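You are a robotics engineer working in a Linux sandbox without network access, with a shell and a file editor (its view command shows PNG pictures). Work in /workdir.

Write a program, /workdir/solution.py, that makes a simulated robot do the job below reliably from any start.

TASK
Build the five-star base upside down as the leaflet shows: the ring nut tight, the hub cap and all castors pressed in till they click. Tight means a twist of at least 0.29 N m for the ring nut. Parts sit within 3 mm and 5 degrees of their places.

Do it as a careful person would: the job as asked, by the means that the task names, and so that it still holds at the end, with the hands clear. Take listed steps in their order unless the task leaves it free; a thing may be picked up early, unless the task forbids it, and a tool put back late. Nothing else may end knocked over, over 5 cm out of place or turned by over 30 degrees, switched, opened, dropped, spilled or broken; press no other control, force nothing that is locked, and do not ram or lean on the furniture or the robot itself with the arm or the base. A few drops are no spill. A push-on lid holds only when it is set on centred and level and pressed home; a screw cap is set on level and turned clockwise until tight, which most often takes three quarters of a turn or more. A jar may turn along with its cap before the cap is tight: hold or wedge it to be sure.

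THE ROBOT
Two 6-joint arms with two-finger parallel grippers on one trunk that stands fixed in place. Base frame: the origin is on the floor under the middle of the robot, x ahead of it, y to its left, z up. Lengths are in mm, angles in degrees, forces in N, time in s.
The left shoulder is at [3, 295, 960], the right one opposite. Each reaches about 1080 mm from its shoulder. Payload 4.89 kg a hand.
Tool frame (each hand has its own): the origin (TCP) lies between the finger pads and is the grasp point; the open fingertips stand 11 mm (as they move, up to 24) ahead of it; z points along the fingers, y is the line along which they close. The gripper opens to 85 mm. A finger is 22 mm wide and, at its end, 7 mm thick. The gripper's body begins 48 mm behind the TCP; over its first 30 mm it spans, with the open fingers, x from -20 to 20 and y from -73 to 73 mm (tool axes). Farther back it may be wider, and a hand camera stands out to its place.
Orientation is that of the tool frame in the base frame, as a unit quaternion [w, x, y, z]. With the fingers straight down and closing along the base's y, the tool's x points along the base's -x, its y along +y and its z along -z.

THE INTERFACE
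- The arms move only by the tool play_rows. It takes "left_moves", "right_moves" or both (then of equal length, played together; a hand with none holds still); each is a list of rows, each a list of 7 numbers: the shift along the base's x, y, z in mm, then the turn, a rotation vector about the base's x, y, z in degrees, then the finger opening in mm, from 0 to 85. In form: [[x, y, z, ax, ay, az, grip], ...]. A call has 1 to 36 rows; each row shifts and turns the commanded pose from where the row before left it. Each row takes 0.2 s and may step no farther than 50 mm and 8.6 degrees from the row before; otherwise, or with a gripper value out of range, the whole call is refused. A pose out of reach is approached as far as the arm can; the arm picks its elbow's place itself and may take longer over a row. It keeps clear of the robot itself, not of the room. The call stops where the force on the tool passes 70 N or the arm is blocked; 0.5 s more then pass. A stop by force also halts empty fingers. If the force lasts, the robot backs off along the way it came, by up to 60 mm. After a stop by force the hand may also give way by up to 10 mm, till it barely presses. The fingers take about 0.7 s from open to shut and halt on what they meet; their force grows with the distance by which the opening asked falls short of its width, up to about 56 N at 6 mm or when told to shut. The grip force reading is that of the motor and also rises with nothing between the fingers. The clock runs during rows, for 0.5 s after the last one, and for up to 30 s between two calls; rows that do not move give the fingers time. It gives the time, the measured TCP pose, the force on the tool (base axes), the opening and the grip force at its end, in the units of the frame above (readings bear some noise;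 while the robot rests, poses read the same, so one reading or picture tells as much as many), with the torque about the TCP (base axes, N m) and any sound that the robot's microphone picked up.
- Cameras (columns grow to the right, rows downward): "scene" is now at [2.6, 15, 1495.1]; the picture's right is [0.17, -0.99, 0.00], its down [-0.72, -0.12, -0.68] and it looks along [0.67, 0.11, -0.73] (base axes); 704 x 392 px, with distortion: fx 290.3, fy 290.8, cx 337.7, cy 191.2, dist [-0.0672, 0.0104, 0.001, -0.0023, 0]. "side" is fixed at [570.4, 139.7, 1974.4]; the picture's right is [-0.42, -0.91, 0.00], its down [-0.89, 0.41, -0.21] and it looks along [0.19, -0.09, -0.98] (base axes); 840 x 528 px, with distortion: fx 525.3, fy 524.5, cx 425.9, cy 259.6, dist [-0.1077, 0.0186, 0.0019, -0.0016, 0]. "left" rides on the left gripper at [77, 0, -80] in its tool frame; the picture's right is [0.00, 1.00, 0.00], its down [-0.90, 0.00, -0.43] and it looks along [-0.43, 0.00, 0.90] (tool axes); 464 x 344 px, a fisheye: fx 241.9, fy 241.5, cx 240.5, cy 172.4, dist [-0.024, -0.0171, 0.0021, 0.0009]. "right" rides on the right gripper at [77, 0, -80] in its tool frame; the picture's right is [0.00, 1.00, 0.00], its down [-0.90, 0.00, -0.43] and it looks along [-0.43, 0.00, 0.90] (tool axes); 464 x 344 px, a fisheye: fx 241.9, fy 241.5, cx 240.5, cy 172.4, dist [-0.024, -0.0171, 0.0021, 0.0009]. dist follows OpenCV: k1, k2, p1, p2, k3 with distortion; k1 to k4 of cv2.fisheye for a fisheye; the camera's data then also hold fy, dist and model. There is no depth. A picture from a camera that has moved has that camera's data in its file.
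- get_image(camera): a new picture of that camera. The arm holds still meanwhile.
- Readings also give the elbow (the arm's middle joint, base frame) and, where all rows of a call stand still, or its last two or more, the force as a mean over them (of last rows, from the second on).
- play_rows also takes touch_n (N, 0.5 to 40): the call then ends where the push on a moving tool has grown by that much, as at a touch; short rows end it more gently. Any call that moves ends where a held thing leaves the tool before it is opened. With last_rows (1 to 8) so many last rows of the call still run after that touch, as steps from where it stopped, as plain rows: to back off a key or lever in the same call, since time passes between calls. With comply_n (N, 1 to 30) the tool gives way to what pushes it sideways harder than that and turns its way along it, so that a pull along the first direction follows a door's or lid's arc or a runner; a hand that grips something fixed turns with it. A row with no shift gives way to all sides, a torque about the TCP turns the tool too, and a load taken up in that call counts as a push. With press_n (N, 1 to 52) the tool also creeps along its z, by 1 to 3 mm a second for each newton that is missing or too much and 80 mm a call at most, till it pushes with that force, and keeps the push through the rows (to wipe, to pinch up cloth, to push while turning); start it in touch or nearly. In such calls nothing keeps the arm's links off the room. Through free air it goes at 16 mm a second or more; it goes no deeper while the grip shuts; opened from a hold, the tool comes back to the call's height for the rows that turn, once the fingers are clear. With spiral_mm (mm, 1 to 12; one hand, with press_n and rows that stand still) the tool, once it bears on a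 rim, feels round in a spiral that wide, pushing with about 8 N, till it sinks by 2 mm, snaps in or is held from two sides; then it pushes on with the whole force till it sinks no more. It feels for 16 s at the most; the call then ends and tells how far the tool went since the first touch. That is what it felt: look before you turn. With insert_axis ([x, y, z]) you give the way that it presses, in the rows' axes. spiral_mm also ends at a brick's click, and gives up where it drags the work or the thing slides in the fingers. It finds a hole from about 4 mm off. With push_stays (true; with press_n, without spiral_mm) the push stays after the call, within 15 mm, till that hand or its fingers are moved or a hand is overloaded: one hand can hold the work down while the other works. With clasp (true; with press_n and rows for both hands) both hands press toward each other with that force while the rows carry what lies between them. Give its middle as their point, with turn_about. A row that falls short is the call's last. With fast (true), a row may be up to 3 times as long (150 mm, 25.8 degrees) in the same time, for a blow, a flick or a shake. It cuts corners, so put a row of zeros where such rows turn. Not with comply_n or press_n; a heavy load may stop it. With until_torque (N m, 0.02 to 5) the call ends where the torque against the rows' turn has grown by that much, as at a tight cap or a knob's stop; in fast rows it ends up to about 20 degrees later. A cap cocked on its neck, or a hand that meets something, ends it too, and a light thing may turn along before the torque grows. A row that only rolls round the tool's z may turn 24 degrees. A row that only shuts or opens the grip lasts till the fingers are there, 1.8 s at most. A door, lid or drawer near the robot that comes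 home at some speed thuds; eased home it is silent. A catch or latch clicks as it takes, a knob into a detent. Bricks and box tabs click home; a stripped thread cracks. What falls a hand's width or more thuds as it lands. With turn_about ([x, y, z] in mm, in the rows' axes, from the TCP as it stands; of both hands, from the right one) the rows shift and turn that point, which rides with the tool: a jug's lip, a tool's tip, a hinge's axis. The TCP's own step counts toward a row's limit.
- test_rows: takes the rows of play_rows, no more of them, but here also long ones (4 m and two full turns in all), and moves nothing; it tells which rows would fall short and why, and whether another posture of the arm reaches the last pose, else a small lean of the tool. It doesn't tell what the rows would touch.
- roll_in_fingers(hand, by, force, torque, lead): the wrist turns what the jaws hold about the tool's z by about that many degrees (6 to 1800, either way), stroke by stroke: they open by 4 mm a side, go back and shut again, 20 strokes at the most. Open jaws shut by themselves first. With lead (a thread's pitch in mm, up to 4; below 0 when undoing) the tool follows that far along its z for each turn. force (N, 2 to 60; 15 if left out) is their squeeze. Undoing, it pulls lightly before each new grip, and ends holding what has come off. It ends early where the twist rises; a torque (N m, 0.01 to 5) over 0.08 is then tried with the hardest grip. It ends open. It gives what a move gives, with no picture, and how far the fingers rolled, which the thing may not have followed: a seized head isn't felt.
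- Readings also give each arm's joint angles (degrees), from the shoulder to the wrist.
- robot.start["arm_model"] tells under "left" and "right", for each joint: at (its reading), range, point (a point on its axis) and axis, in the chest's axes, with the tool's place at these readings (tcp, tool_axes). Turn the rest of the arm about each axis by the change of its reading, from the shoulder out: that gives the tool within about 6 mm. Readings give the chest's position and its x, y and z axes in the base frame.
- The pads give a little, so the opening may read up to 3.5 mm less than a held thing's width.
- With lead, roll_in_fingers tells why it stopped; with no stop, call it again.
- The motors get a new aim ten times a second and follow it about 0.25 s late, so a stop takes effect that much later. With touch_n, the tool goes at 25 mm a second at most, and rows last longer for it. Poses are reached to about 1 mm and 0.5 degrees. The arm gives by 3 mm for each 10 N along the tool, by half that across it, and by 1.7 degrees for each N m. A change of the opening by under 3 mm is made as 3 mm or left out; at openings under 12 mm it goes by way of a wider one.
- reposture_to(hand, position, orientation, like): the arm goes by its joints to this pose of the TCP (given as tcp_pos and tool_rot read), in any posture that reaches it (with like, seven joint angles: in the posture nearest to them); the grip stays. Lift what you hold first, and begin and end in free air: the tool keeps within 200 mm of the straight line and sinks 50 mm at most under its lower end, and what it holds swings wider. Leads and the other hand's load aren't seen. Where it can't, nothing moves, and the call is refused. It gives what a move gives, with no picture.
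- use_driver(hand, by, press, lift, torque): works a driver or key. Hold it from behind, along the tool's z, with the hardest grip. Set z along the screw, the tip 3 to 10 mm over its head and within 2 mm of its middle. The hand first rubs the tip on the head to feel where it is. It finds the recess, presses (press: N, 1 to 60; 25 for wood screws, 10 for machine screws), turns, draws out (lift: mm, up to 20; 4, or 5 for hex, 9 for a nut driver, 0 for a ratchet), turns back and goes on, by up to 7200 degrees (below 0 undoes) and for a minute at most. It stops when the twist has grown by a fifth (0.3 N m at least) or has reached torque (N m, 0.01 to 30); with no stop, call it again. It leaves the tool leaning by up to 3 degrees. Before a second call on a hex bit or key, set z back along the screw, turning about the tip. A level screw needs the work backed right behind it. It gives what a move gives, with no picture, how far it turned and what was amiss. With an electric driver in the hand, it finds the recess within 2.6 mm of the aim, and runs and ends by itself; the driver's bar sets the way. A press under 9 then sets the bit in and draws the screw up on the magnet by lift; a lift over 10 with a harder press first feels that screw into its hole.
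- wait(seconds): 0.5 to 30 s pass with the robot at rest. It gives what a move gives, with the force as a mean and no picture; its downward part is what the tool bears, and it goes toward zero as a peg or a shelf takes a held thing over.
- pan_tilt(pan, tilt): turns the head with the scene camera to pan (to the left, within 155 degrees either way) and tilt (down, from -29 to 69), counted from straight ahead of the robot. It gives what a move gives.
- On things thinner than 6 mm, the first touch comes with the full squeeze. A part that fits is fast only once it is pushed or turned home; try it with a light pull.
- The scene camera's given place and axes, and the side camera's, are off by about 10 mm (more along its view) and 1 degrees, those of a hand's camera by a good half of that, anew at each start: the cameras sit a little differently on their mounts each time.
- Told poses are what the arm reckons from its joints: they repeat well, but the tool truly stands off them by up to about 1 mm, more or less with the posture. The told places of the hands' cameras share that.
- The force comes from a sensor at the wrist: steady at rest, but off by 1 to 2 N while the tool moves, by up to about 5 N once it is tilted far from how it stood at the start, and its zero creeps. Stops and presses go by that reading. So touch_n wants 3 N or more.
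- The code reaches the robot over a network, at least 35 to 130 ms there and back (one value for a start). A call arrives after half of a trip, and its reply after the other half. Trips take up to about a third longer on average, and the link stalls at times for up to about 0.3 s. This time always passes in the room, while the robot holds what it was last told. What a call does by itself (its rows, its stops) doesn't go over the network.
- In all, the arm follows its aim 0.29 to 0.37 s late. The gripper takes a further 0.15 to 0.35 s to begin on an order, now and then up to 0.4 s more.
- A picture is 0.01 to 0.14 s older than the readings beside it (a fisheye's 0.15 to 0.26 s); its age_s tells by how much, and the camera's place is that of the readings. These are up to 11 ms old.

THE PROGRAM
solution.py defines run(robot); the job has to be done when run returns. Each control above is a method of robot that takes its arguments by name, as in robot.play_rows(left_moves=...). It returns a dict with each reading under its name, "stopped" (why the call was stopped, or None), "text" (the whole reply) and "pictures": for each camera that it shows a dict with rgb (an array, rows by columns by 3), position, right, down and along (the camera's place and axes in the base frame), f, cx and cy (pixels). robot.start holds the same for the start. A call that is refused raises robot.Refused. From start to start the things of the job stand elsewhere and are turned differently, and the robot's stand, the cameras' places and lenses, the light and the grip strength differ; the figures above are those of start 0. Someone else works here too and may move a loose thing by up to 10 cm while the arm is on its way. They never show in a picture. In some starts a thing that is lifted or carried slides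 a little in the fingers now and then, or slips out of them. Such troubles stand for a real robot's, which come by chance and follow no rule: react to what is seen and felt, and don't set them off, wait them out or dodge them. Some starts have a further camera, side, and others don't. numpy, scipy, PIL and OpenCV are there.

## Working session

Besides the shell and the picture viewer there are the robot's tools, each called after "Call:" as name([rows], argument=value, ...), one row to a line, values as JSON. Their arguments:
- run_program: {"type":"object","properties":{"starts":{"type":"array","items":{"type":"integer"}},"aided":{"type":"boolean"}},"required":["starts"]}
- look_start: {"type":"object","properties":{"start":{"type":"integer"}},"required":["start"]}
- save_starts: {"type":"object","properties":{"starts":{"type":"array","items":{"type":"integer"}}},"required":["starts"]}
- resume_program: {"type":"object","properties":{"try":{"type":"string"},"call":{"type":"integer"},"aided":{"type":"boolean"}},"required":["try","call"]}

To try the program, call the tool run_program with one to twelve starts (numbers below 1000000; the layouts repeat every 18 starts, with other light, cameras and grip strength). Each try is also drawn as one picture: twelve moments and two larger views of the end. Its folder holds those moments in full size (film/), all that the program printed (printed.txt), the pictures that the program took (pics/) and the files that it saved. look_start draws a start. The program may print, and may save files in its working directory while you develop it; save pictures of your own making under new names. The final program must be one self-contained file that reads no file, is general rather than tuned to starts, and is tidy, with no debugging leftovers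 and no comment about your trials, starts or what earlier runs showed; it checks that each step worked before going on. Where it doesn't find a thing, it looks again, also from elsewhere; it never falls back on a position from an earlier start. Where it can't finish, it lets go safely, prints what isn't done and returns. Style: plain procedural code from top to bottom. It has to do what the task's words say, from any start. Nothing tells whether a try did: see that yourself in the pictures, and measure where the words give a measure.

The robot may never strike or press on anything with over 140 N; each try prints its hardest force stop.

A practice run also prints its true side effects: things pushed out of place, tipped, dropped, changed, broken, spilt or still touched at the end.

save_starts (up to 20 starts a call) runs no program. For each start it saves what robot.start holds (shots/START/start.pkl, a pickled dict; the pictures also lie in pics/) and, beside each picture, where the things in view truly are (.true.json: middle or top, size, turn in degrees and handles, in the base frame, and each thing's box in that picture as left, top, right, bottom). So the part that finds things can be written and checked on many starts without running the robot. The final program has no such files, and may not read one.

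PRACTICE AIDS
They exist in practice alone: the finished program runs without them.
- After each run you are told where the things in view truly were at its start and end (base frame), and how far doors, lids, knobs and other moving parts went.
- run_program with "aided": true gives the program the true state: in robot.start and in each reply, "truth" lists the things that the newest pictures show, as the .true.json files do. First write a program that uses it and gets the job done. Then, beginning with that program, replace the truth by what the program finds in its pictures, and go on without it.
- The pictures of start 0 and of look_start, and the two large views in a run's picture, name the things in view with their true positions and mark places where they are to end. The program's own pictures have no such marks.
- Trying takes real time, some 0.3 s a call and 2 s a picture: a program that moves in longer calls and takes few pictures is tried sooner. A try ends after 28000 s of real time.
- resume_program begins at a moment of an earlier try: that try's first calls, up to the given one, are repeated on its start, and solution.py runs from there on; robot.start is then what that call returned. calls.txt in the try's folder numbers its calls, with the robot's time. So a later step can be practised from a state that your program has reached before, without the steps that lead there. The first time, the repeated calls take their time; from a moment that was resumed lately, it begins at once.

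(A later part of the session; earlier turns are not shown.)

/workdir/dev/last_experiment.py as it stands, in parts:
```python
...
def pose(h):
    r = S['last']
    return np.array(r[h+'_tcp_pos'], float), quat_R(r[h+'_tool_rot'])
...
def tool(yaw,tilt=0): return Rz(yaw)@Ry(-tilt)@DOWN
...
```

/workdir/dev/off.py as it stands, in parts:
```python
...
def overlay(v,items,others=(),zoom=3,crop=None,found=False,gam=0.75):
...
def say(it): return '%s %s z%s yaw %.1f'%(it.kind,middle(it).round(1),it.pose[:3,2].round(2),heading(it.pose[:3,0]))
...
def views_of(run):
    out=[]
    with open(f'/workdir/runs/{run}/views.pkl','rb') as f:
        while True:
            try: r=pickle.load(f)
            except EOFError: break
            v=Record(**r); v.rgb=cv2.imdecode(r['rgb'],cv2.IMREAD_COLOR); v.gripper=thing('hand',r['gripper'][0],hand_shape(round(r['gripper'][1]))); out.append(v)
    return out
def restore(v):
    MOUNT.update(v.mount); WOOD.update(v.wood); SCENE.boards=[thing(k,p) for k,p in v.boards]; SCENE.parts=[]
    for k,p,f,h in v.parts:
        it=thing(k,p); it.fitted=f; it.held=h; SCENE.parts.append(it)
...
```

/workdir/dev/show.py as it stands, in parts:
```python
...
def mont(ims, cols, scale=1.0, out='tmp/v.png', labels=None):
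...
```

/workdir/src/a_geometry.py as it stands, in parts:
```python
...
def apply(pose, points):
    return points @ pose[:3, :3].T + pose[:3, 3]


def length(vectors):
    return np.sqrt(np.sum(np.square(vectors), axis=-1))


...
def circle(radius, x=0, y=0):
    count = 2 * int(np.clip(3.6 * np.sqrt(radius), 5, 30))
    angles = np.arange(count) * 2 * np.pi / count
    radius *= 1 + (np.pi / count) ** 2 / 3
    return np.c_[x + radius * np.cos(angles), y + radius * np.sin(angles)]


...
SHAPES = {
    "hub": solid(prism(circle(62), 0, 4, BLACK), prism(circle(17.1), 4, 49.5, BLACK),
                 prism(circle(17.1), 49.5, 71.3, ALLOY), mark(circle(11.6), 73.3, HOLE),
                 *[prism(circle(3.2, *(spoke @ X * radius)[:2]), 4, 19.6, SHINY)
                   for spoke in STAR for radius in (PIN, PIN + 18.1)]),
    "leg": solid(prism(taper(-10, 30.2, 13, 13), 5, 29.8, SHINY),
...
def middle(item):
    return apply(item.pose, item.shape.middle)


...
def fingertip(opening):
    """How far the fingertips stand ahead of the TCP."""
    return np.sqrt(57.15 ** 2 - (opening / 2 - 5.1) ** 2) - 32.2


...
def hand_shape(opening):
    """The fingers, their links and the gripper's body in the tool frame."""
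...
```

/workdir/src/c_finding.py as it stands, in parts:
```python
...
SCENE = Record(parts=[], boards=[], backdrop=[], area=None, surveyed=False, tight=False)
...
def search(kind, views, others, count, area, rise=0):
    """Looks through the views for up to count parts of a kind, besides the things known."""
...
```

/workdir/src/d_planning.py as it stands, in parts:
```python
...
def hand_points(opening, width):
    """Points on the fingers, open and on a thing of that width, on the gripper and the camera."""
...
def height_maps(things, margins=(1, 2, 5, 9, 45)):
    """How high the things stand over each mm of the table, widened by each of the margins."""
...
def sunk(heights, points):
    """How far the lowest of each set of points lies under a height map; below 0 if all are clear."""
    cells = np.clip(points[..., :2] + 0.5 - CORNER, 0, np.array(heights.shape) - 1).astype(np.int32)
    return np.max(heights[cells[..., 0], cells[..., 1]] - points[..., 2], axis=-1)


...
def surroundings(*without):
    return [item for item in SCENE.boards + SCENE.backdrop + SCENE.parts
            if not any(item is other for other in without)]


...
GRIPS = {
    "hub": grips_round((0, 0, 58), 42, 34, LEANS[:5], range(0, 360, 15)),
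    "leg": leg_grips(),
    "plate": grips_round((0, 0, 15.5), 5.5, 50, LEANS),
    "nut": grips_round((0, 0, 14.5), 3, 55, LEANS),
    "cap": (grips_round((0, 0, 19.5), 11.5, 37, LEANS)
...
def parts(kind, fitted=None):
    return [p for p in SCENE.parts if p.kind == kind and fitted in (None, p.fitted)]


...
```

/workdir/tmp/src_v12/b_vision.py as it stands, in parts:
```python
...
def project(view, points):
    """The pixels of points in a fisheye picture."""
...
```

View /workdir/tmp/v.png

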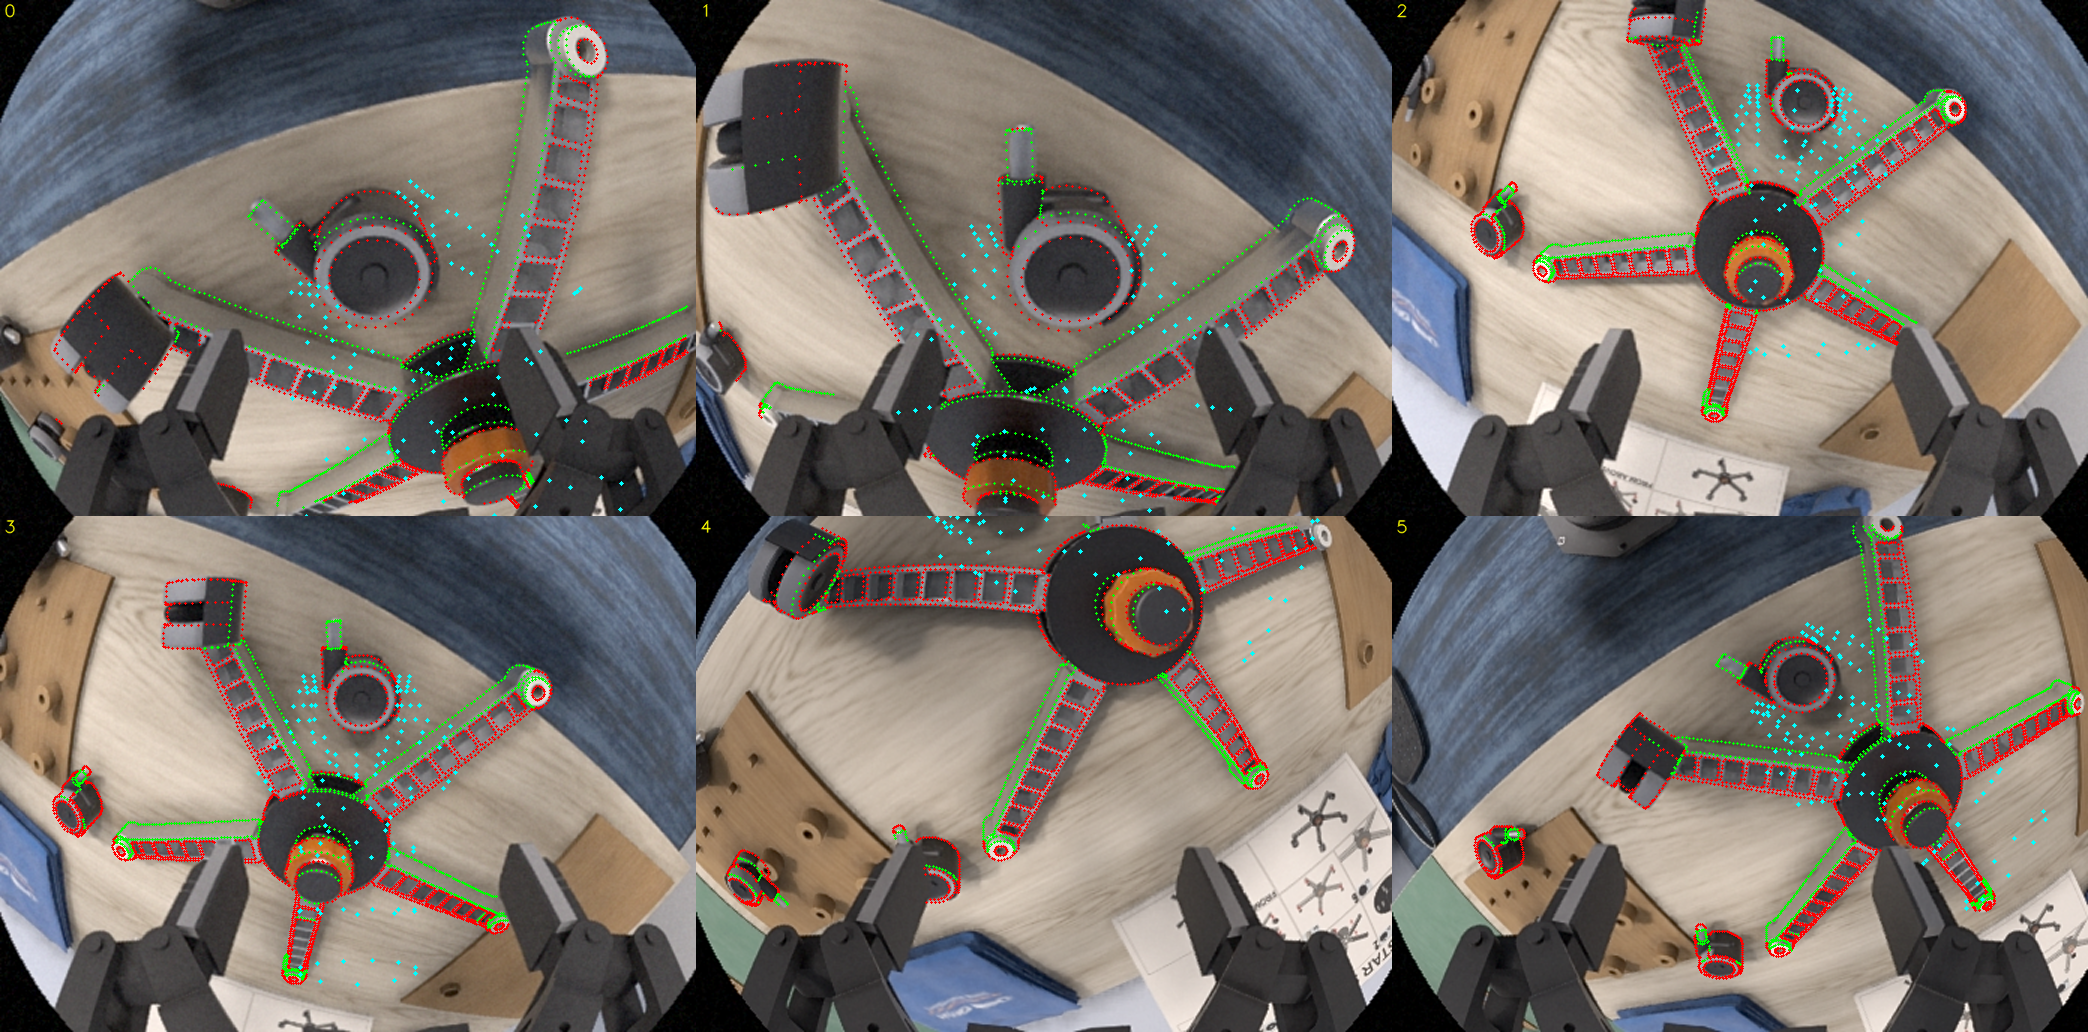

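```bash
cd /workdir; python3 - <<'E'
exec(open('dev/off.py').read())
V=views_of('013_start24')
v=V[247]; restore(v)
c=[p for p in SCENE.parts if p.kind=='castor' and length(middle(p)[:2]-(640,157))<20][0]
g=GRIPS['castor'][14]; tool=c.pose@g.pose
print(say(parts('hub')[0]), length((middle(parts('hub')[0])-tool[:3,3])[:2]))
H=hand_shape(g.opening)
hm=height_maps(surroundings(c))
for k,pr in enumerate(H.prisms):
    pts=apply(tool,pr.samples[:,0]); 
    if k==0: pts=apply(tool,np.array([(x,y,z) for x,y in circle(38) for z in range(-190,-72,3)]))
    print(k,[round(float(sunk(hm[m],pts)),1) for m in (1,2,5,9)])
print(circle(38)[::4])
E
ls runs/013_start24/film; sed -n 1,5p runs/013_start24/calls.txt
```

```text
hub [775.3 196.5 776.5] z[ 0. -0.  1.] yaw 16.3 134.92685507126617
0 [-12.1, -12.1, -7.9, -1.8]
1 [-48.0, -48.0, -48.0, -29.3]
2 [-6.4, -6.4, -6.4, -6.4]
3 [-3.6, -3.6, -2.2, -1.0]
4 [-6.4, -6.4, -6.4, -6.4]
5 [-1.6, -1.6, -1.0, -0.4]
[[ 38.06   0.  ]
 [ 32.02  20.58]
 [ 15.81  34.62]
 [ -5.42  37.68]
 [-24.93  28.77]
 [-36.52  10.72]
 [-36.52 -10.72]
 [-24.93 -28.77]
 [ -5.42 -37.68]
 [ 15.81 -34.62]
 [ 32.02 -20.58]]
00_0s.png
01_52s.png
02_89s.png
03_186s.png
04_316s.png
05_516s.png
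06_713s.png
07_979s.png
08_1209s.png
09_1496s.png
10_1750s.png
11_2127s.png
1 2.5 s play_rows
2 4.8 s play_rows
3 4.9 s get_image
4 6.9 s play_rows
5 6.9 s get_image
```

```bash
cd /workdir; awk '$1>1420 && $1<1800' runs/013_start37/log.txt | grep -vE "check|search|stock|base" | grep -vE "\. [lr] [0-9]+ \[.* w 8[45]" | cut -c1-150 | awk '/view/{v=v" "$3; next}{if(v)print "   views"v; v=""; print}' | head -110
```

```text
1420.1    . l 20 [970.3 261.7 860.4] lean 45 roll -0 F [ 0.9 -0.9 -1.6] Mz 0.12 w 54.5  
   views 215
1420.1 hold 0.7 moved [-0.5  0.8 -0.4] [-0.5 -0.3  0.4]
1420.1 carrier 0.91 moved [-0.  0. -0.] [-0. -0.  0.]
1423.0    . l 6 [945.7 261.1 844.1] lean 45 roll 0 F [ 1.3 -1.1 -1.6] Mz 0.11 w 54.5  
1426.0    . l 13 touch_=5 [946.1 261.5 818.9] lean 45 roll 0 F [ 2.5 -1.2 -0.3] Mz 0.13 w 54.5 the force on the tool changed by as much 
1426.0 left 3.3 [0.2 0.4]
1427.7    . l 5 press_=25 [946.3 261.3 818.1] lean 46 roll 1 F [ 1.4 -1.1 22.7] Mz 0.23 w 54.5  
1429.4    . l 5 press_=40 [946.3 261.5 816. ] lean 47 roll 1 F [-0.7 -0.5 38. ] Mz 0.44 w 54.1  heard: snap
1431.5    . l 1 [946.5 261.5 816. ] lean 47 roll 1 F [ 0.7 -1.6 -0.9] Mz 0.19 w 64.7  
1432.3    . l 1 [927.7 262.1 807.9] lean 45 roll 0 F [ 1.3 -2.2 -1.1] Mz 0.24 w 64.7  
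   views 216
1434.8 confirm 0.79 moved [0.8 0.3 0.4] [-0.2  0.2  0.4]
1434.8 choice left inf True 0 castor [816.1 -29.1 764.3] z[ 0.83 -0.47  0.31] yaw 153.4
   views 217 218
1447.5 inspect 0.56 castor [817.  -27.7 764.1] z[ 0.81 -0.46  0.36] yaw 153.5 moved [ 0.9  1.3 -0.2] [-1.3 -2.7  0. ]
1447.5 choice left inf True 0 castor [817.  -27.7 764.1] z[ 0.81 -0.46  0.36] yaw 153.5
1447.5 pinch False 12.7 left 10 castor [817.  -27.7 764.1] z[ 0.81 -0.46  0.36] yaw 153.5
1458.9    . l 16 [763.6   2.1 820.8] lean 0 roll -8 F [ 0.4  0.2 -0.8] Mz -0.02 w 20.5  
1461.4    . l 9 touch_=5 [765.1   1.2 783.5] lean 0 roll -8 F [-1.1  0.6  0.3] Mz -0.02 w 20.5  
1462.8    . l 1 [765.1   1.3 783.4] lean 0 roll -9 F [-0.6  0.8 -0.2] Mz 0.01 w 10.6  
1462.8 DROP castor 3 21
1465.7    . l 9 [769.1  32.8 866. ] lean 1 roll -8 F [-0.2 -0.3  0.3] Mz 0.02 w 30.7  
1465.7 MISHAP injected drop of the castor | fitting 2 castor(s)
1467.4    . l 5 [768.7  32.8 935.4] lean 1 roll -8 F [-0.1  0.6 -1.4] Mz -0.02 w 30.7  
   views 219 220 221 222 223 224 225 226 227 228
1494.5 choice right 10.2 False 3 castor [798.6 -81.3 773.6] z[ 0.58 -0.75  0.33] yaw 131.0
   views 229 230
1517.8 inspect 0.72 castor [798.6 -81.3 774.2] z[ 0.58 -0.74  0.34] yaw 130.8 moved [ 0.  -0.   0.5] [-0.4 -0.2  0.2]
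1517.8 choice right 10.2 False 3 castor [798.6 -81.3 774.2] z[ 0.58 -0.74  0.34] yaw 130.8
1522.5    . r 7 [800.6 -83.1 828.7] lean 25 roll -57 F [-0.2  0.7 -0.2] Mz -0.01 w 54.8  
1525.4    . r 11 touch_=5 [800.9 -84.1 781.6] lean 25 roll -57 F [1.3 0.6 1.4] Mz -0.02 w 54.8  
1527.4    . r 1 [800.5 -83.9 780.1] lean 25 roll -57 F [-0.2  0.5  0.3] Mz -0.02 w 43.2  
1532.0    . r 19 [699.4   9.5 791.5] lean 2 roll 6 F [-1.   0.1 -0.2] Mz -0.04 w 43.2  
1533.8    . r 7 touch_=5 [699.6   9.8 779.6] lean 1 roll 6 F [-1.  -0.3  0.9] Mz -0.03 w 43.2 the force on the tool changed by as much 
1535.3    . r 1 [699.6   9.8 779.6] lean 1 roll 6 F [-1.3 -0.5  0.4] Mz -0.03 w 55.1  
1536.2    . r 1 [700.3   9.8 804.6] lean 1 roll 6 F [-1.2 -0.6  0. ] Mz -0.04 w 55.1  
1536.2 choice left 1.0 True 1 castor [699.1   9.6 768.1] z[0.63 0.36 0.69] yaw -150.0
1540.7    . r 15 [ 559.7 -560.1  999.8] lean 0 roll 30 F [-1.2  0.  -0.1] Mz -0.06 w 55.1  
   views 231 232
1547.0 inspect 0.69 castor [706.2  14.2 765.1] z[0.82 0.46 0.34] yaw -147.2 moved [ 7.1  4.6 -3. ] [-10.9  21.    0.1]
1547.0 choice left 2.5 True 2 castor [706.2  14.2 765.1] z[0.82 0.46 0.34] yaw -147.2
1551.2    . l 10 [709.1  16.5 819.4] lean 40 roll 37 F [-0.6  1.7 -0.2] Mz 0.18 w 55.1  
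1554.0    . l 11 touch_=5 [710.5  16.  770.8] lean 40 roll 37 F [-0.7  1.2 -0.4] Mz 0.18 w 55.1  
1555.9    . l 1 [710.5  16.1 770.9] lean 40 roll 37 F [-1.   1.2 -0.1] Mz 0.19 w 43.6  
1561.0    . l 22 [787.5 424.2 861.2] lean 30 roll 0 F [ 0.2 -1.3 -1.2] Mz 0.09 w 43.6  
   views 233
1561.0 hold 0.63 moved [-0.   0.5 -1.6] [-0.8 -0.1 -0.3]
1561.0 carrier 0.94 moved [-0.3 -0.1 -0. ] [ 0. -0. -0.]
1563.6    . l 5 [761.4 419.6 844.7] lean 30 roll -0 F [ 0.6 -0.6 -0.4] Mz 0.05 w 43.6  
1566.5    . l 13 touch_=5 [761.9 420.2 820.8] lean 30 roll 0 F [0.  0.  0.2] Mz 0.03 w 43.2 the force on the tool changed by as much 
1566.5 left 4.9 [0.1 0.6]
1568.2    . l 5 press_=25 [762.5 420.1 820. ] lean 30 roll 0 F [-1.4 -0.2 22.7] Mz 0.04 w 43.2  
1569.8    . l 5 press_=40 [763.9 419.7 818. ] lean 31 roll -0 F [ 0.   0.1 38. ] Mz -0.17 w 43.2  heard: snap
1571.9    . l 1 [764.3 419.5 818.2] lean 32 roll -1 F [-0.5 -1.2 -0.4] Mz 0.09 w 55.1  
1572.8    . l 1 [749.  417.2 818.8] lean 30 roll 0 F [ 0.3 -0.2 -1.3] Mz 0.03 w 55.1  
   views 234
1575.1 confirm 0.66 moved [ 0.7 -0.1  0.5] [-0.   0.1 -0.7]
1575.1 choice right 12.2 False 62 castor [801.3  -7.1 760.3] z[ 0.11 -0.99  0.03] yaw 6.1
   views 235 236
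1585.6 inspect 0.48 castor [801.2  -7.  760.1] z[ 0.22 -0.98 -0.  ] yaw 12.7 moved [-0.1  0.1 -0.3] [1.8 0.5 6.6]
1585.6 choice right 12.2 False 62 castor [801.2  -7.  760.1] z[ 0.22 -0.98 -0.  ] yaw 12.7
1595.3    . r 5 [801.7  -7.4 806.4] lean 0 roll 22 F [-0.7 -0.7  1.2] Mz -0.03 w 63.4  
1597.5    . r 9 touch_=5 [800.6  -6.4 784.8] lean 1 roll 23 F [-1.3 -0.8 -0.3] Mz -0.04 w 63.4 the force on the tool changed by as much 
1599.1    . r 4 touch_=5 [802.   -7.  770.3] lean 1 roll 23 F [-1.9 -0.6  0.8] Mz -0.04 w 63.4  
1600.9    . r 1 [802.1  -7.  770.7] lean 1 roll 23 F [-2.1 -0.5  1. ] Mz -0.04 w 58.7  
1602.2    . r 1 [802.   -7.  770.7] lean 1 roll 23 F [-2.  -0.4  1. ] Mz -0.04 w 63.4  
1603.0    . r 1 [802.   -7.2 795.8] lean 1 roll 23 F [-1.7 -1.   0.6] Mz -0.04 w 63.4  
1603.0 MISHAP the part wasn't between the fingers | fitting 1 castor(s)
1604.7    . r 5 [802.7  -7.2 865.4] lean 1 roll 23 F [-1.2 -1.3  0. ] Mz -0.05 w 63.4  
1608.2    . r 14 [ 558.6 -560.2 1000.5] lean 0 roll 31 F [-0.9 -0.8  0.4] Mz -0.04 w 63.4  
   views 237 238 239 240 241 242 243 244 245 246
1635.7 choice right 12.2 False 62 castor [805.4  -9.7 760.7] z[ 0.15 -0.99 -0.02] yaw 8.6
   views 247 248
1655.7 inspect 0.52 castor [805.1 -10.1 760. ] z[ 0.37 -0.93 -0.  ] yaw 21.5 moved [-0.4 -0.4 -0.7] [-1.3  0.3 12.8]
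1655.7 choice right 13.0 False 62 castor [805.1 -10.1 760. ] z[ 0.37 -0.93 -0.  ] yaw 21.5
1665.2    . r 5 [805.6 -10.6 805.2] lean 0 roll 32 F [-1.5  0.   0.9] Mz -0.04 w 63.4  
1667.4    . r 9 touch_=5 [804.4  -8.9 786.1] lean 0 roll 32 F [-1.1 -0.1  2. ] Mz -0.05 w 63.4 the force on the tool changed by as much 
1668.7    . r 5 touch_=5 [805.4 -10.5 786. ] lean 0 roll 32 F [-1.1 -0.9  2.1] Mz -0.03 w 63.4 the force on the tool changed by as much 
1668.7 MISHAP the fingers met something on their way down | fitting 1 castor(s)
1670.3    . r 5 [804.9 -10.4 855.6] lean 0 roll 32 F [-0.7 -0.6 -0.3] Mz -0.04 w 63.4  
1673.9    . r 14 [ 560.1 -560.9 1000. ] lean 0 roll 31 F [-0.5 -0.4  0.8] Mz -0.04 w 63.4  
   views 249 250 251 252 253 254 255 256 257 258
1703.3 choice right 13.0 False 62 castor [806.4 -11.3 761. ] z[ 0.39 -0.92  0.01] yaw 22.7
   views 259 260
1714.7 inspect 0.5 castor [805.8 -11.2 760.9] z[ 0.38 -0.93  0.  ] yaw 22.3 moved [-0.6  0.1 -0.1] [-0.   0.3 -0.4]
1714.7 choice right 13.0 False 62 castor [805.8 -11.2 760.9] z[ 0.38 -0.93  0.  ] yaw 22.3
1714.7 pinch False 2.2 right 52 castor [805.8 -11.2 760.9] z[ 0.38 -0.93  0.  ] yaw 22.3
1724.0    . r 6 [801.1 -11.9 806.1] lean 0 roll 10 F [-1.1 -0.4  1.2] Mz -0.03 w 63.4  
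1725.9    . r 6 touch_=5 [801.6 -11.8 784.1] lean 0 roll 10 F [-1.2 -0.3  1.7] Mz -0.03 w 63.4  
1728.0    . r 1 [801.6 -11.7 784.6] lean 0 roll 10 F [-1.  -0.4  1.3] Mz -0.03 w 56.4  
1729.8    . r 1 [802.5 -11.4 784.6] lean 0 roll 10 F [-1.  -0.5  1. ] Mz -0.04 w 62.7  
1730.7    . r 1 [801.5 -11.7 809. ] lean 0 roll 10 F [-1.5 -0.3  1.2] Mz -0.04 w 62.7  
1730.7 MISHAP the part wasn't between the fingers | fitting 1 castor(s)
1732.3    . r 5 [801.8 -11.5 878.4] lean 0 roll 10 F [-2.  -0.4  0.9] Mz -0.04 w 62.7  
1735.8    . r 14 [ 559.5 -560.6 1000.8] lean 0 roll 30 F [-1.  -0.6  1.1] Mz -0.04 w 62.7  
   views 261 262 263 264 265 266 267 268 269 270
1763.9 choice right 15.0 False 62 castor [808.6 -12.3 760.4] z[ 0.39 -0.92  0.02] yaw 22.9
   views 271 272
1782.8 inspect 0.52 castor [808.2 -12.1 760.8] z[ 0.4  -0.92  0.  ] yaw 23.3 moved [-0.5  0.3  0.5] [1.2 0.4 0.5]
1782.8 choice right 15.0 False 62 castor [808.2 -12.1 760.8] z[ 0.4  -0.92  0.  ] yaw 23.3
1788.5    . r 5 [808.4 -12.8 806.8] lean 0 roll 34 F [-1.2 -0.9  1.6] Mz -0.03 w 63.4  
1790.7    . r 9 touch_=5 [808.  -11.2 786.3] lean 0 roll 34 F [-0.6 -1.   2. ] Mz -0.03 w 63.4 the force on the tool changed by as much 
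1792.0    . r 5 touch_=5 [808.3 -12.8 786.4] lean 0 roll 33 F [-1.6  0.   2.2] Mz -0.04 w 63.4 the force on the tool changed by as much 
1792.0 MISHAP the fingers met something on their way down | fitting 1 castor(s)
1792.0 GIVEN UP fitting 1 castor(s)
1797.5 end True hub [731.6 189.7 776.5] z[ 0. -0.  1.] yaw 14.0
1797.5 end True leg [859.8 222.1 754.7] z[ 0. -0.  1.] yaw 13.6
1797.5 end True leg [801.7  76.2 754.5] z[ 0. -0.  1.] yaw -58.4
1797.5 end True leg [740.4 323.7 754.9] z[ 0. -0.  1.] yaw 85.9
```

```bash
cd /workdir; cat tmp/u2.py; python3 - <<'E'
exec(open('dev/off.py').read())
V=views_of('013_start37')
ims=[]
for i in (235,236,247,248,259,260):
    restore(V[i+2 if i%2 else i+1]) if False else restore(V[i])
    c=min(parts('castor'),key=lambda p:length(middle(p)[:2]-(803,-9)))
    ims.append(overlay(V[i],[c],SCENE.parts,zoom=3,crop=520))
mont(ims,3)
E
```

```text
exec(open('dev/off.py').read())
ims=[];labs=[]
for a in sys.argv[1:]:
    run,idx=a.split(':'); V=views_of(run)
    for i in map(int,idx.split(',')):
        restore(V[i]); 
        held=[p for p in SCENE.parts if p.held]
        eye=camera(V[i]); 
        if not held:
            held=sorted([p for p in SCENE.parts if p.kind=='castor'],key=lambda p:angle_between(unit(middle(p)-eye[:3,3]),eye[:3,2]))[:1]
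        ims.append(overlay(V[i],held,SCENE.parts,zoom=2.5 if held[0].held else 4,crop=460)); labs.append(f'{run[-2:]}:{i}')
mont(ims,4,labels=labs)
```

View /workdir/tmp/v.png

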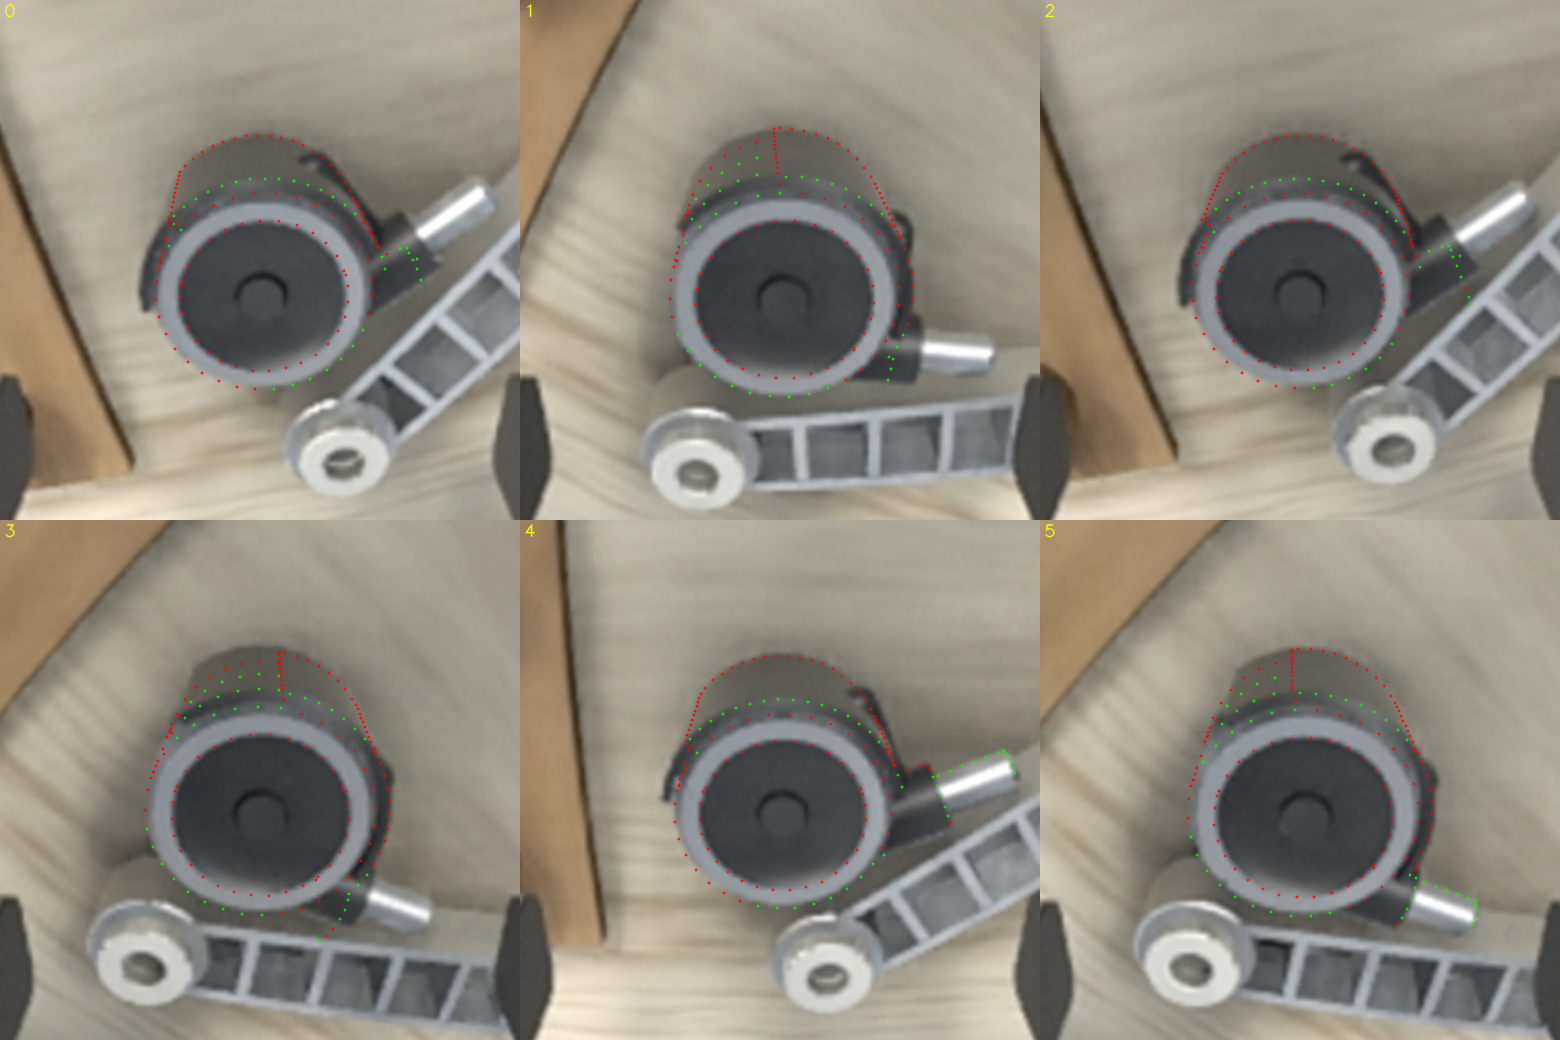

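```bash
cd /workdir; python3 - <<'E'
exec(open('dev/off.py').read())
C=SHAPES['castor']
def gap(points,prisms):
    return min(np.max(points@p.normals.T-p.offsets,axis=1).min() for p in prisms)
for i,g in enumerate(GRIPS['castor']):
    def pads(op):
        return np.array([(x,s*op/2,fingertip(op)-z) for x in np.linspace(-11,11,12) for z in range(0,38,2) for s in (1,-1)])
    # width at which the closing pads touch
    w=next(w for w in np.arange(g.opening+10,30,-0.5) if gap(apply(g.pose,pads(w)),[C.prisms[k] for k in (0,1,2,4,5)])<0)
    wb=next((w for w in np.arange(g.opening+10,30,-0.5) if gap(apply(g.pose,pads(w)),[C.prisms[k] for k in (4,5)])<0),0)
    if 14<=i<18 or i>=52 and i<90: print(i,g.price,g.width,g.opening,'touch at',w,'boss at',wb,'y',g.pose[:3,1],'z',g.pose[:3,2])
V=views_of('013_start37'); restore(V[260]); c=min(parts('castor'),key=lambda p:length(middle(p)[:2]-(803,-9)))
g=GRIPS['castor'][62]; hm=height_maps(surroundings(c)); pts=apply(c.pose@g.pose,hand_points(g.opening,g.width))
print([sunk(hm[m],pts) for m in (1,2,5,9)])
im=overlay(V[260],[c],SCENE.parts,zoom=3)
for p in project(V[260],pts[pts[:,2]<775]): cv2.circle(im,tuple(int(x) for x in (p*3)),3,(0,255,255),-1)
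mont([im],1)
E
```

```text
14 0 54 65 touch at 54.5 boss at 54.5 y [-1.  0.  0.] z [ 0.    0.71 -0.71]
15 0 54 65 touch at 54.5 boss at 54.5 y [1. 0. 0.] z [ 0.   -0.71 -0.71]
16 2 54 65 touch at 54.5 boss at 54.5 y [-1.  0.  0.] z [-0.   -0.71 -0.71]
17 2 54 65 touch at 54.5 boss at 54.5 y [1. 0. 0.] z [-0.    0.71 -0.71]
52 0 54 65 touch at 54.5 boss at 54.5 y [-1.  0. -0.] z [ 0. -1. -0.]
53 0 54 65 touch at 54.5 boss at 54.5 y [-1.  0. -0.] z [ 0.   -0.97 -0.26]
54 0 54 65 touch at 54.5 boss at 54.5 y [-1.  0. -0.] z [-0.   -0.97  0.26]
55 0 54 65 touch at 54.5 boss at 54.5 y [-1.  0. -0.] z [ 0.   -0.87 -0.5 ]
56 0 54 65 touch at 54.5 boss at 54.5 y [-1.  0. -0.] z [-0.   -0.87  0.5 ]
57 0 54 65 touch at 54.5 boss at 54.5 y [ 1.  0. -0.] z [ 0. -1. -0.]
58 0 54 65 touch at 54.5 boss at 54.5 y [ 1.  0. -0.] z [ 0.   -0.97  0.26]
59 0 54 65 touch at 54.5 boss at 54.5 y [ 1.  0. -0.] z [-0.   -0.97 -0.26]
60 0 54 65 touch at 54.5 boss at 54.5 y [ 1.  0. -0.] z [ 0.   -0.87  0.5 ]
61 0 54 65 touch at 54.5 boss at 54.5 y [ 1.  0. -0.] z [-0.   -0.87 -0.5 ]
62 1 52 63 touch at 49.0 boss at 0 y [-0.5   0.   -0.87] z [ 0. -1. -0.]
63 1 52 63 touch at 49.0 boss at 0 y [-0.5   0.   -0.87] z [ 0.3  -0.94 -0.17]
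64 1 52 63 touch at 49.0 boss at 0 y [-0.5   0.   -0.87] z [-0.3  -0.94  0.17]
65 1 52 63 touch at 49.0 boss at 0 y [-0.87  0.   -0.5 ] z [ 0. -1. -0.]
66 1 52 63 touch at 49.5 boss at 33.0 y [-0.87  0.   -0.5 ] z [ 0.17 -0.94 -0.3 ]
67 1 52 63 touch at 49.5 boss at 0 y [-0.87  0.   -0.5 ] z [-0.17 -0.94  0.3 ]
68 1 52 63 touch at 49.0 boss at 0 y [ 0.5  -0.    0.87] z [ 0. -1. -0.]
69 1 52 63 touch at 49.0 boss at 0 y [ 0.5  -0.    0.87] z [-0.3  -0.94  0.17]
70 1 52 63 touch at 49.0 boss at 0 y [ 0.5  -0.    0.87] z [ 0.3  -0.94 -0.17]
71 1 52 63 touch at 49.0 boss at 0 y [ 0.87 -0.    0.5 ] z [ 0. -1. -0.]
72 1 52 63 touch at 49.5 boss at 0 y [ 0.87 -0.    0.5 ] z [-0.17 -0.94  0.3 ]
73 1 52 63 touch at 49.5 boss at 33.0 y [ 0.87 -0.    0.5 ] z [ 0.17 -0.94 -0.3 ]
74 1 54 65 touch at 53.0 boss at 53.0 y [-1.  0. -0.] z [ 0. -1. -0.]
75 1 54 65 touch at 52.5 boss at 48.5 y [-1.  0. -0.] z [ 0.   -0.97 -0.26]
76 1 54 65 touch at 53.0 boss at 53.0 y [-1.  0. -0.] z [-0.   -0.97  0.26]
77 1 54 65 touch at 52.5 boss at 43.5 y [-1.  0. -0.] z [ 0.   -0.87 -0.5 ]
78 1 54 65 touch at 53.0 boss at 53.0 y [-1.  0. -0.] z [-0.   -0.87  0.5 ]
79 1 54 65 touch at 53.0 boss at 53.0 y [ 1.  0. -0.] z [ 0. -1. -0.]
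80 1 54 65 touch at 53.0 boss at 53.0 y [ 1.  0. -0.] z [ 0.   -0.97  0.26]
81 1 54 65 touch at 52.5 boss at 48.5 y [ 1.  0. -0.] z [-0.   -0.97 -0.26]
82 1 54 65 touch at 53.0 boss at 53.0 y [ 1.  0. -0.] z [ 0.   -0.87  0.5 ]
83 1 54 65 touch at 52.5 boss at 43.5 y [ 1.  0. -0.] z [-0.   -0.87 -0.5 ]
84 2 52 63 touch at 49.0 boss at 0 y [-0.5   0.   -0.87] z [ 0. -1. -0.]
85 2 52 63 touch at 49.0 boss at 0 y [-0.5   0.   -0.87] z [ 0.3  -0.94 -0.17]
86 2 52 63 touch at 49.0 boss at 0 y [-0.5   0.   -0.87] z [-0.3  -0.94  0.17]
87 2 52 63 touch at 49.0 boss at 0 y [-0.87  0.   -0.5 ] z [ 0. -1. -0.]
88 2 52 63 touch at 49.5 boss at 0 y [-0.87  0.   -0.5 ] z [ 0.17 -0.94 -0.3 ]
89 2 52 63 touch at 49.5 boss at 0 y [-0.87  0.   -0.5 ] z [-0.17 -0.94  0.3 ]
[np.float64(-9.764342910115715), np.float64(-9.764342910115715), np.float64(-9.764342910115715), np.float64(18.945313823385277)]
```

View /workdir/tmp/v.png

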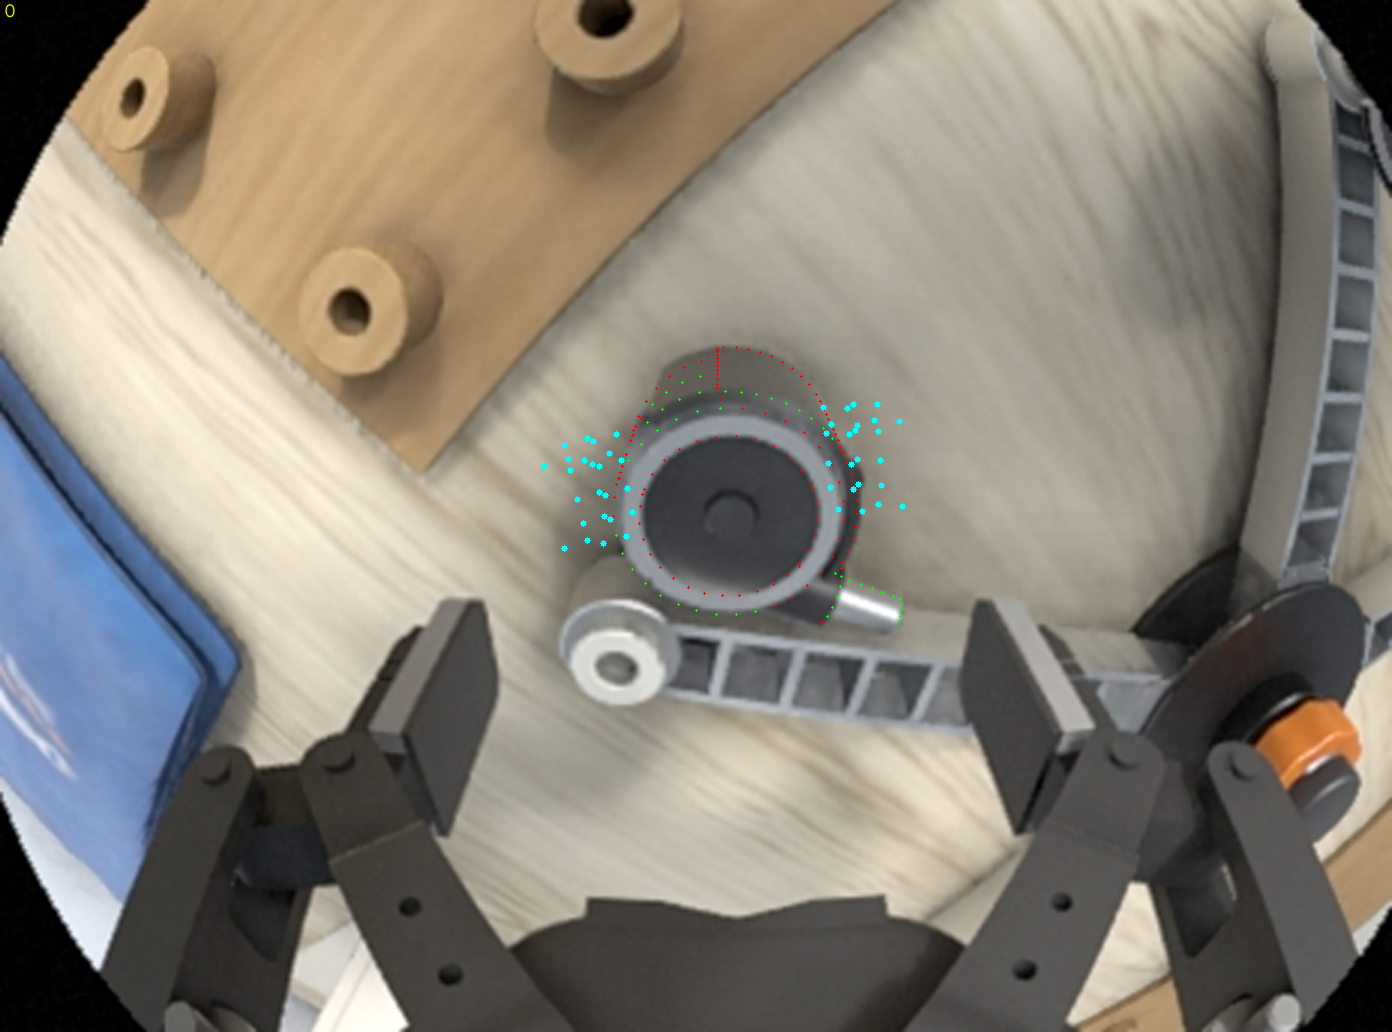

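```bash
cd /workdir; awk '$1>1575 && $1<1800' runs/013_start39/log.txt | grep -vE "check|search|stock|base" | grep -vE "\. [lr] [0-9]+ \[.* w 8[45]" | cut -c1-150 | awk '/view/{v=v" "$3; next}{if(v)print "   views"v; v=""; print}' | head -70
python3 - <<'E'
import glob,re
for f in sorted(glob.glob('/workdir/runs/013*/log.txt')):
    L=open(f).read().split('\n'); last=None
    for i,l in enumerate(L):
        m=re.search(r'choice (\w+) ([\d.]+) (\w+) (\d+) castor',l)
        if m: last=m.group(4),m.group(3)
        if 'pinch' in l: last=('pinch',)
        if last and re.search(r'\. [lr] 1 \[',l) and 'touch_' in L[i-1]:
            print(f[-15:-8],l.split()[0],last,re.search(r' w ([\d.]+)',l).group(1),end=' | '); last=None
    print()
E
```

```text
   views 274 275 276
1581.5 choice right 12.1 False 136 castor [ 658.1 -284.6  770.1] z[ 0.2  -0.98 -0.01] yaw -168.6
   views 277 278
1594.8 inspect 0.71 castor [ 658.2 -284.7  769.8] z[ 0.18 -0.98  0.  ] yaw -169.4 moved [ 0.1 -0.1 -0.3] [-1.1  1.8 -0.8]
1594.8 choice right 12.1 False 136 castor [ 658.2 -284.7  769.8] z[ 0.18 -0.98  0.  ] yaw -169.4
1599.2    . r 5 [ 658.7 -285.1  815.3] lean 1 roll -20 F [-0.4  0.3  1.2] Mz -0.01 w 63.3  
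1601.5    . r 9 touch_=5 [ 658.5 -284.5  793.5] lean 1 roll -20 F [-0.2 -0.1  0.8] Mz -0.02 w 63.3 the force on the tool changed by as much 
1603.2    . r 4 touch_=5 [ 657.3 -284.6  780.4] lean 1 roll -20 F [ 0.1 -0.2  1. ] Mz -0.01 w 63.3  
1605.5    . r 1 [ 657.2 -284.5  780.6] lean 1 roll -20 F [ 0.4 -0.1  1. ] Mz -0.01 w 58.8  
1606.9    . r 1 [ 657.2 -284.5  780.6] lean 1 roll -20 F [0.1 0.  1.3] Mz -0.02 w 63.6  
1608.1    . r 1 [ 658.4 -284.7  805.7] lean 1 roll -20 F [ 0.  -0.4  0.5] Mz -0.03 w 63.6  
1608.1 MISHAP the part wasn't between the fingers | fitting 2 castor(s)
1609.9    . r 5 [ 658.1 -284.2  875.8] lean 1 roll -20 F [-0.3 -0.1  0.4] Mz -0.03 w 63.6  
1612.6    . r 9 [ 559.3 -560.3  999.6] lean 0 roll 30 F [-0.1  0.5  0.8] Mz -0.01 w 63.6  
   views 279 280 281 282 283 284 285 286 287 288
1643.0 choice right 12.1 False 136 castor [ 653.7 -289.3  768.5] z[ 0.22 -0.97 -0.05] yaw -167.5
   views 289 290
1660.7 inspect 0.71 castor [ 654.8 -289.4  769.4] z[ 0.22 -0.98  0.  ] yaw -167.5 moved [ 1.1 -0.1  0.8] [-3.4  0.2 -0. ]
1660.7 choice right 12.1 False 136 castor [ 654.8 -289.4  769.4] z[ 0.22 -0.98  0.  ] yaw -167.5
1665.2    . r 5 [ 654.9 -289.6  814.6] lean 1 roll -17 F [-0.1  0.2  1.8] Mz 0.0 w 63.3  
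1667.5    . r 9 touch_=5 [ 654.8 -289.2  793.6] lean 0 roll -17 F [0.  0.  0.2] Mz -0.01 w 63.3 the force on the tool changed by as much 
1669.2    . r 4 touch_=5 [ 654.9 -289.3  780.3] lean 1 roll -18 F [0.  0.6 1.1] Mz -0.02 w 63.3  
1671.2    . r 1 [ 655.  -289.2  780.5] lean 0 roll -17 F [-1.  -0.2  4. ] Mz -0.01 w 60.7  
1673.0    . r 1 [ 654.9 -289.1  779.5] lean 0 roll -17 F [ 0.2 -0.1  1.2] Mz -0.01 w 63.3  
1674.0    . r 1 [ 654.1 -289.4  804.3] lean 0 roll -17 F [-0.3 -0.3  0.3] Mz -0.04 w 63.3  
1674.0 MISHAP the part wasn't between the fingers | fitting 2 castor(s)
1675.8    . r 5 [ 654.7 -289.2  875.2] lean 0 roll -17 F [-0.1  0.   0.1] Mz -0.03 w 63.3  
1678.5    . r 9 [ 560.  -559.9  999.6] lean 0 roll 31 F [0.  0.1 0.3] Mz -0.02 w 63.3  
   views 291 292 293 294 295 296 297 298 299 300
1708.9 choice right 11.3 False 122 castor [ 655.6 -293.5  776.3] z[ 0.16 -0.98  0.07] yaw -171.8
   views 301 302
1720.5 inspect 0.65 castor [ 655.2 -292.9  775.8] z[ 0.15 -0.99  0.06] yaw -172.4 moved [-0.4  0.5 -0.4] [ 0.5  1.9 -0.8]
1720.5 choice right 10.6 False 122 castor [ 655.2 -292.9  775.8] z[ 0.15 -0.99  0.06] yaw -172.4
1720.5 pinch False 2.8 right 54 castor [ 655.2 -292.9  775.8] z[ 0.15 -0.99  0.06] yaw -172.4
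1726.9    . r 8 [ 661.1 -291.1  825.8] lean 0 roll -30 F [0.1 0.  0.7] Mz -0.02 w 65.1  
1728.9    . r 6 touch_=5 [ 660.6 -291.6  802.6] lean 0 roll -29 F [-0.4  0.6  1.4] Mz -0.01 w 65.1  
1731.5    . r 1 [ 660.6 -291.6  802.7] lean 0 roll -30 F [-0.1  0.   3.9] Mz -0.01 w 51.4  
1733.7    . r 18 [ 646.6 -230.   842.1] lean 3 roll -23 F [-0.1  0.2  0.4] Mz -0.03 w 17.8 the held thing left the tool; the comman 
1733.7 MISHAP the castor slipped out of the fingers | fitting 2 castor(s)
1735.5    . r 1 [ 646.7 -229.9  842.5] lean 3 roll -23 F [0.1 0.  0.7] Mz -0.02 w 64.8  
1736.5    . r 1 [ 647.  -231.1  867.1] lean 3 roll -23 F [-0.1  0.2  0.2] Mz -0.02 w 64.8  
1738.3    . r 5 [ 647.2 -231.   937.3] lean 3 roll -23 F [ 0.2 -0.3  0.4] Mz -0.02 w 64.8  
1741.2    . r 10 [ 560.1 -559.8 1000.1] lean 0 roll 30 F [0.2 0.3 0.7] Mz -0.02 w 64.8  
   views 303 304 305 306 307 308 309 310 311 312
1771.2 choice right 5.0 True 14 castor [ 673.2 -310.   769.5] z[-0.11 -0.99 -0.02] yaw 173.6
   views 313 314
1783.7 inspect 0.61 castor [ 674.1 -310.3  769.1] z[-0.11 -0.99 -0.  ] yaw 173.7 moved [ 0.9 -0.3 -0.5] [-1.1  1.4  0.1]
1783.7 choice right 4.9 True 14 castor [ 674.1 -310.3  769.1] z[-0.11 -0.99 -0.  ] yaw 173.7
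1788.3    . r 10 [ 671.8 -315.3  817.6] lean 45 roll -72 F [-0.3  0.1  0.7] Mz -0.01 w 64.8  
1791.1    . r 10 touch_=5 [ 671.9 -315.1  773.7] lean 45 roll -72 F [ 0.1 -0.6  1.2] Mz 0.03 w 64.8  
1793.4    . r 1 [ 671.8 -315.2  773.8] lean 45 roll -72 F [ 0.  -0.6  0.9] Mz 0.04 w 54.4  
1799.6    . r 27 [798.5  71.5 859.7] lean 45 roll -0 F [-1.2  0.7  0.2] Mz -0.12 w 54.4  
   views 315
1799.6 hold 0.68 moved [1.8 0.1 0.1] [ 0.2 -0.1  0.4]
1799.6 carrier 0.89 moved [-0.2 -0.2 -0. ] [ 0. -0.  0.]
start24 1287.4 ('14', 'True') 54.4 | start24 1350.9 ('14', 'True') 54.4 | start24 1392.6 ('120', 'False') 54.4 | start24 1429.3 ('120', 'False') 54.4 | start24 1493.5 ('120', 'False') 54.4 | start24 1641.9 ('pinch',) 50.4 | start24 1670.6 ('120', 'False') 54.4 | start24 1695.0 ('14', 'True') 54.4 | start24 1742.5 ('14', 'True') 54.4 | start24 1800.0 ('14', 'True') 54.4 | start24 1836.3 ('143', 'False') 50.8 | start24 1870.4 ('120', 'False') 54.4 | start24 2007.7 ('pinch',) 54.7 | start24 2032.3 ('14', 'True') 54.0 | start24 2073.0 ('147', 'False') 50.4 | start24 2102.6 ('14', 'True') 54.4 | 

start37 799.5 ('pinch',) 22.4 | start37 825.2 ('pinch',) 22.8 | start37 918.8 ('pinch',) 32.7 | start37 960.8 ('pinch',) 22.1 | start37 1106.4 ('0', 'True') 43.2 | start37 1173.3 ('120', 'False') 54.5 | start37 1203.7 ('14', 'True') 54.5 | start37 1249.2 ('129', 'False') 54.5 | start37 1276.2 ('14', 'True') 54.1 | start37 1315.1 ('147', 'False') 50.5 | start37 1389.1 ('142', 'False') 50.5 | start37 1415.4 ('14', 'True') 54.5 | start37 1462.8 ('pinch',) 10.6 | start37 1527.4 ('3', 'False') 43.2 | start37 1555.9 ('2', 'True') 43.6 | start37 1600.9 ('62', 'False') 58.7 | start37 1728.0 ('pinch',) 56.4 | 
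start39 1396.6 ('0', 'True') 43.7 | start39 1461.6 ('14', 'True') 54.4 | start39 1502.0 ('14', 'True') 54.4 | start39 1547.5 ('121', 'False') 54.4 | start39 1605.5 ('136', 'False') 58.8 | start39 1671.2 ('136', 'False') 60.7 | start39 1731.5 ('pinch',) 51.4 | start39 1793.4 ('14', 'True') 54.4 | start39 1845.8 ('41', 'False') 43.3 | start39 1881.3 ('45', 'False') 43.3 | start39 1913.9 ('45', 'False') 43.3 | start39 1975.4 ('47', 'False') 43.3 | start39 2003.5 ('6', 'True') 43.3 | 
```

```bash
cd /workdir; python3 -c "
from PIL import Image
im=Image.open('runs/013_start24/film/09_1496s.png'); print(im.size)
im=Image.open('runs/013_start24/film.png'); print(im.size)"; cat runs/013_start24/printed.txt | tail -5
```

```text
(640, 400)
(1280, 1000)
Mishap: injected drop of the castor.
Mishap: the fingers met something on their way down.
Mishap: the fingers met something on their way down.
The base is built.
t 2127.5
```

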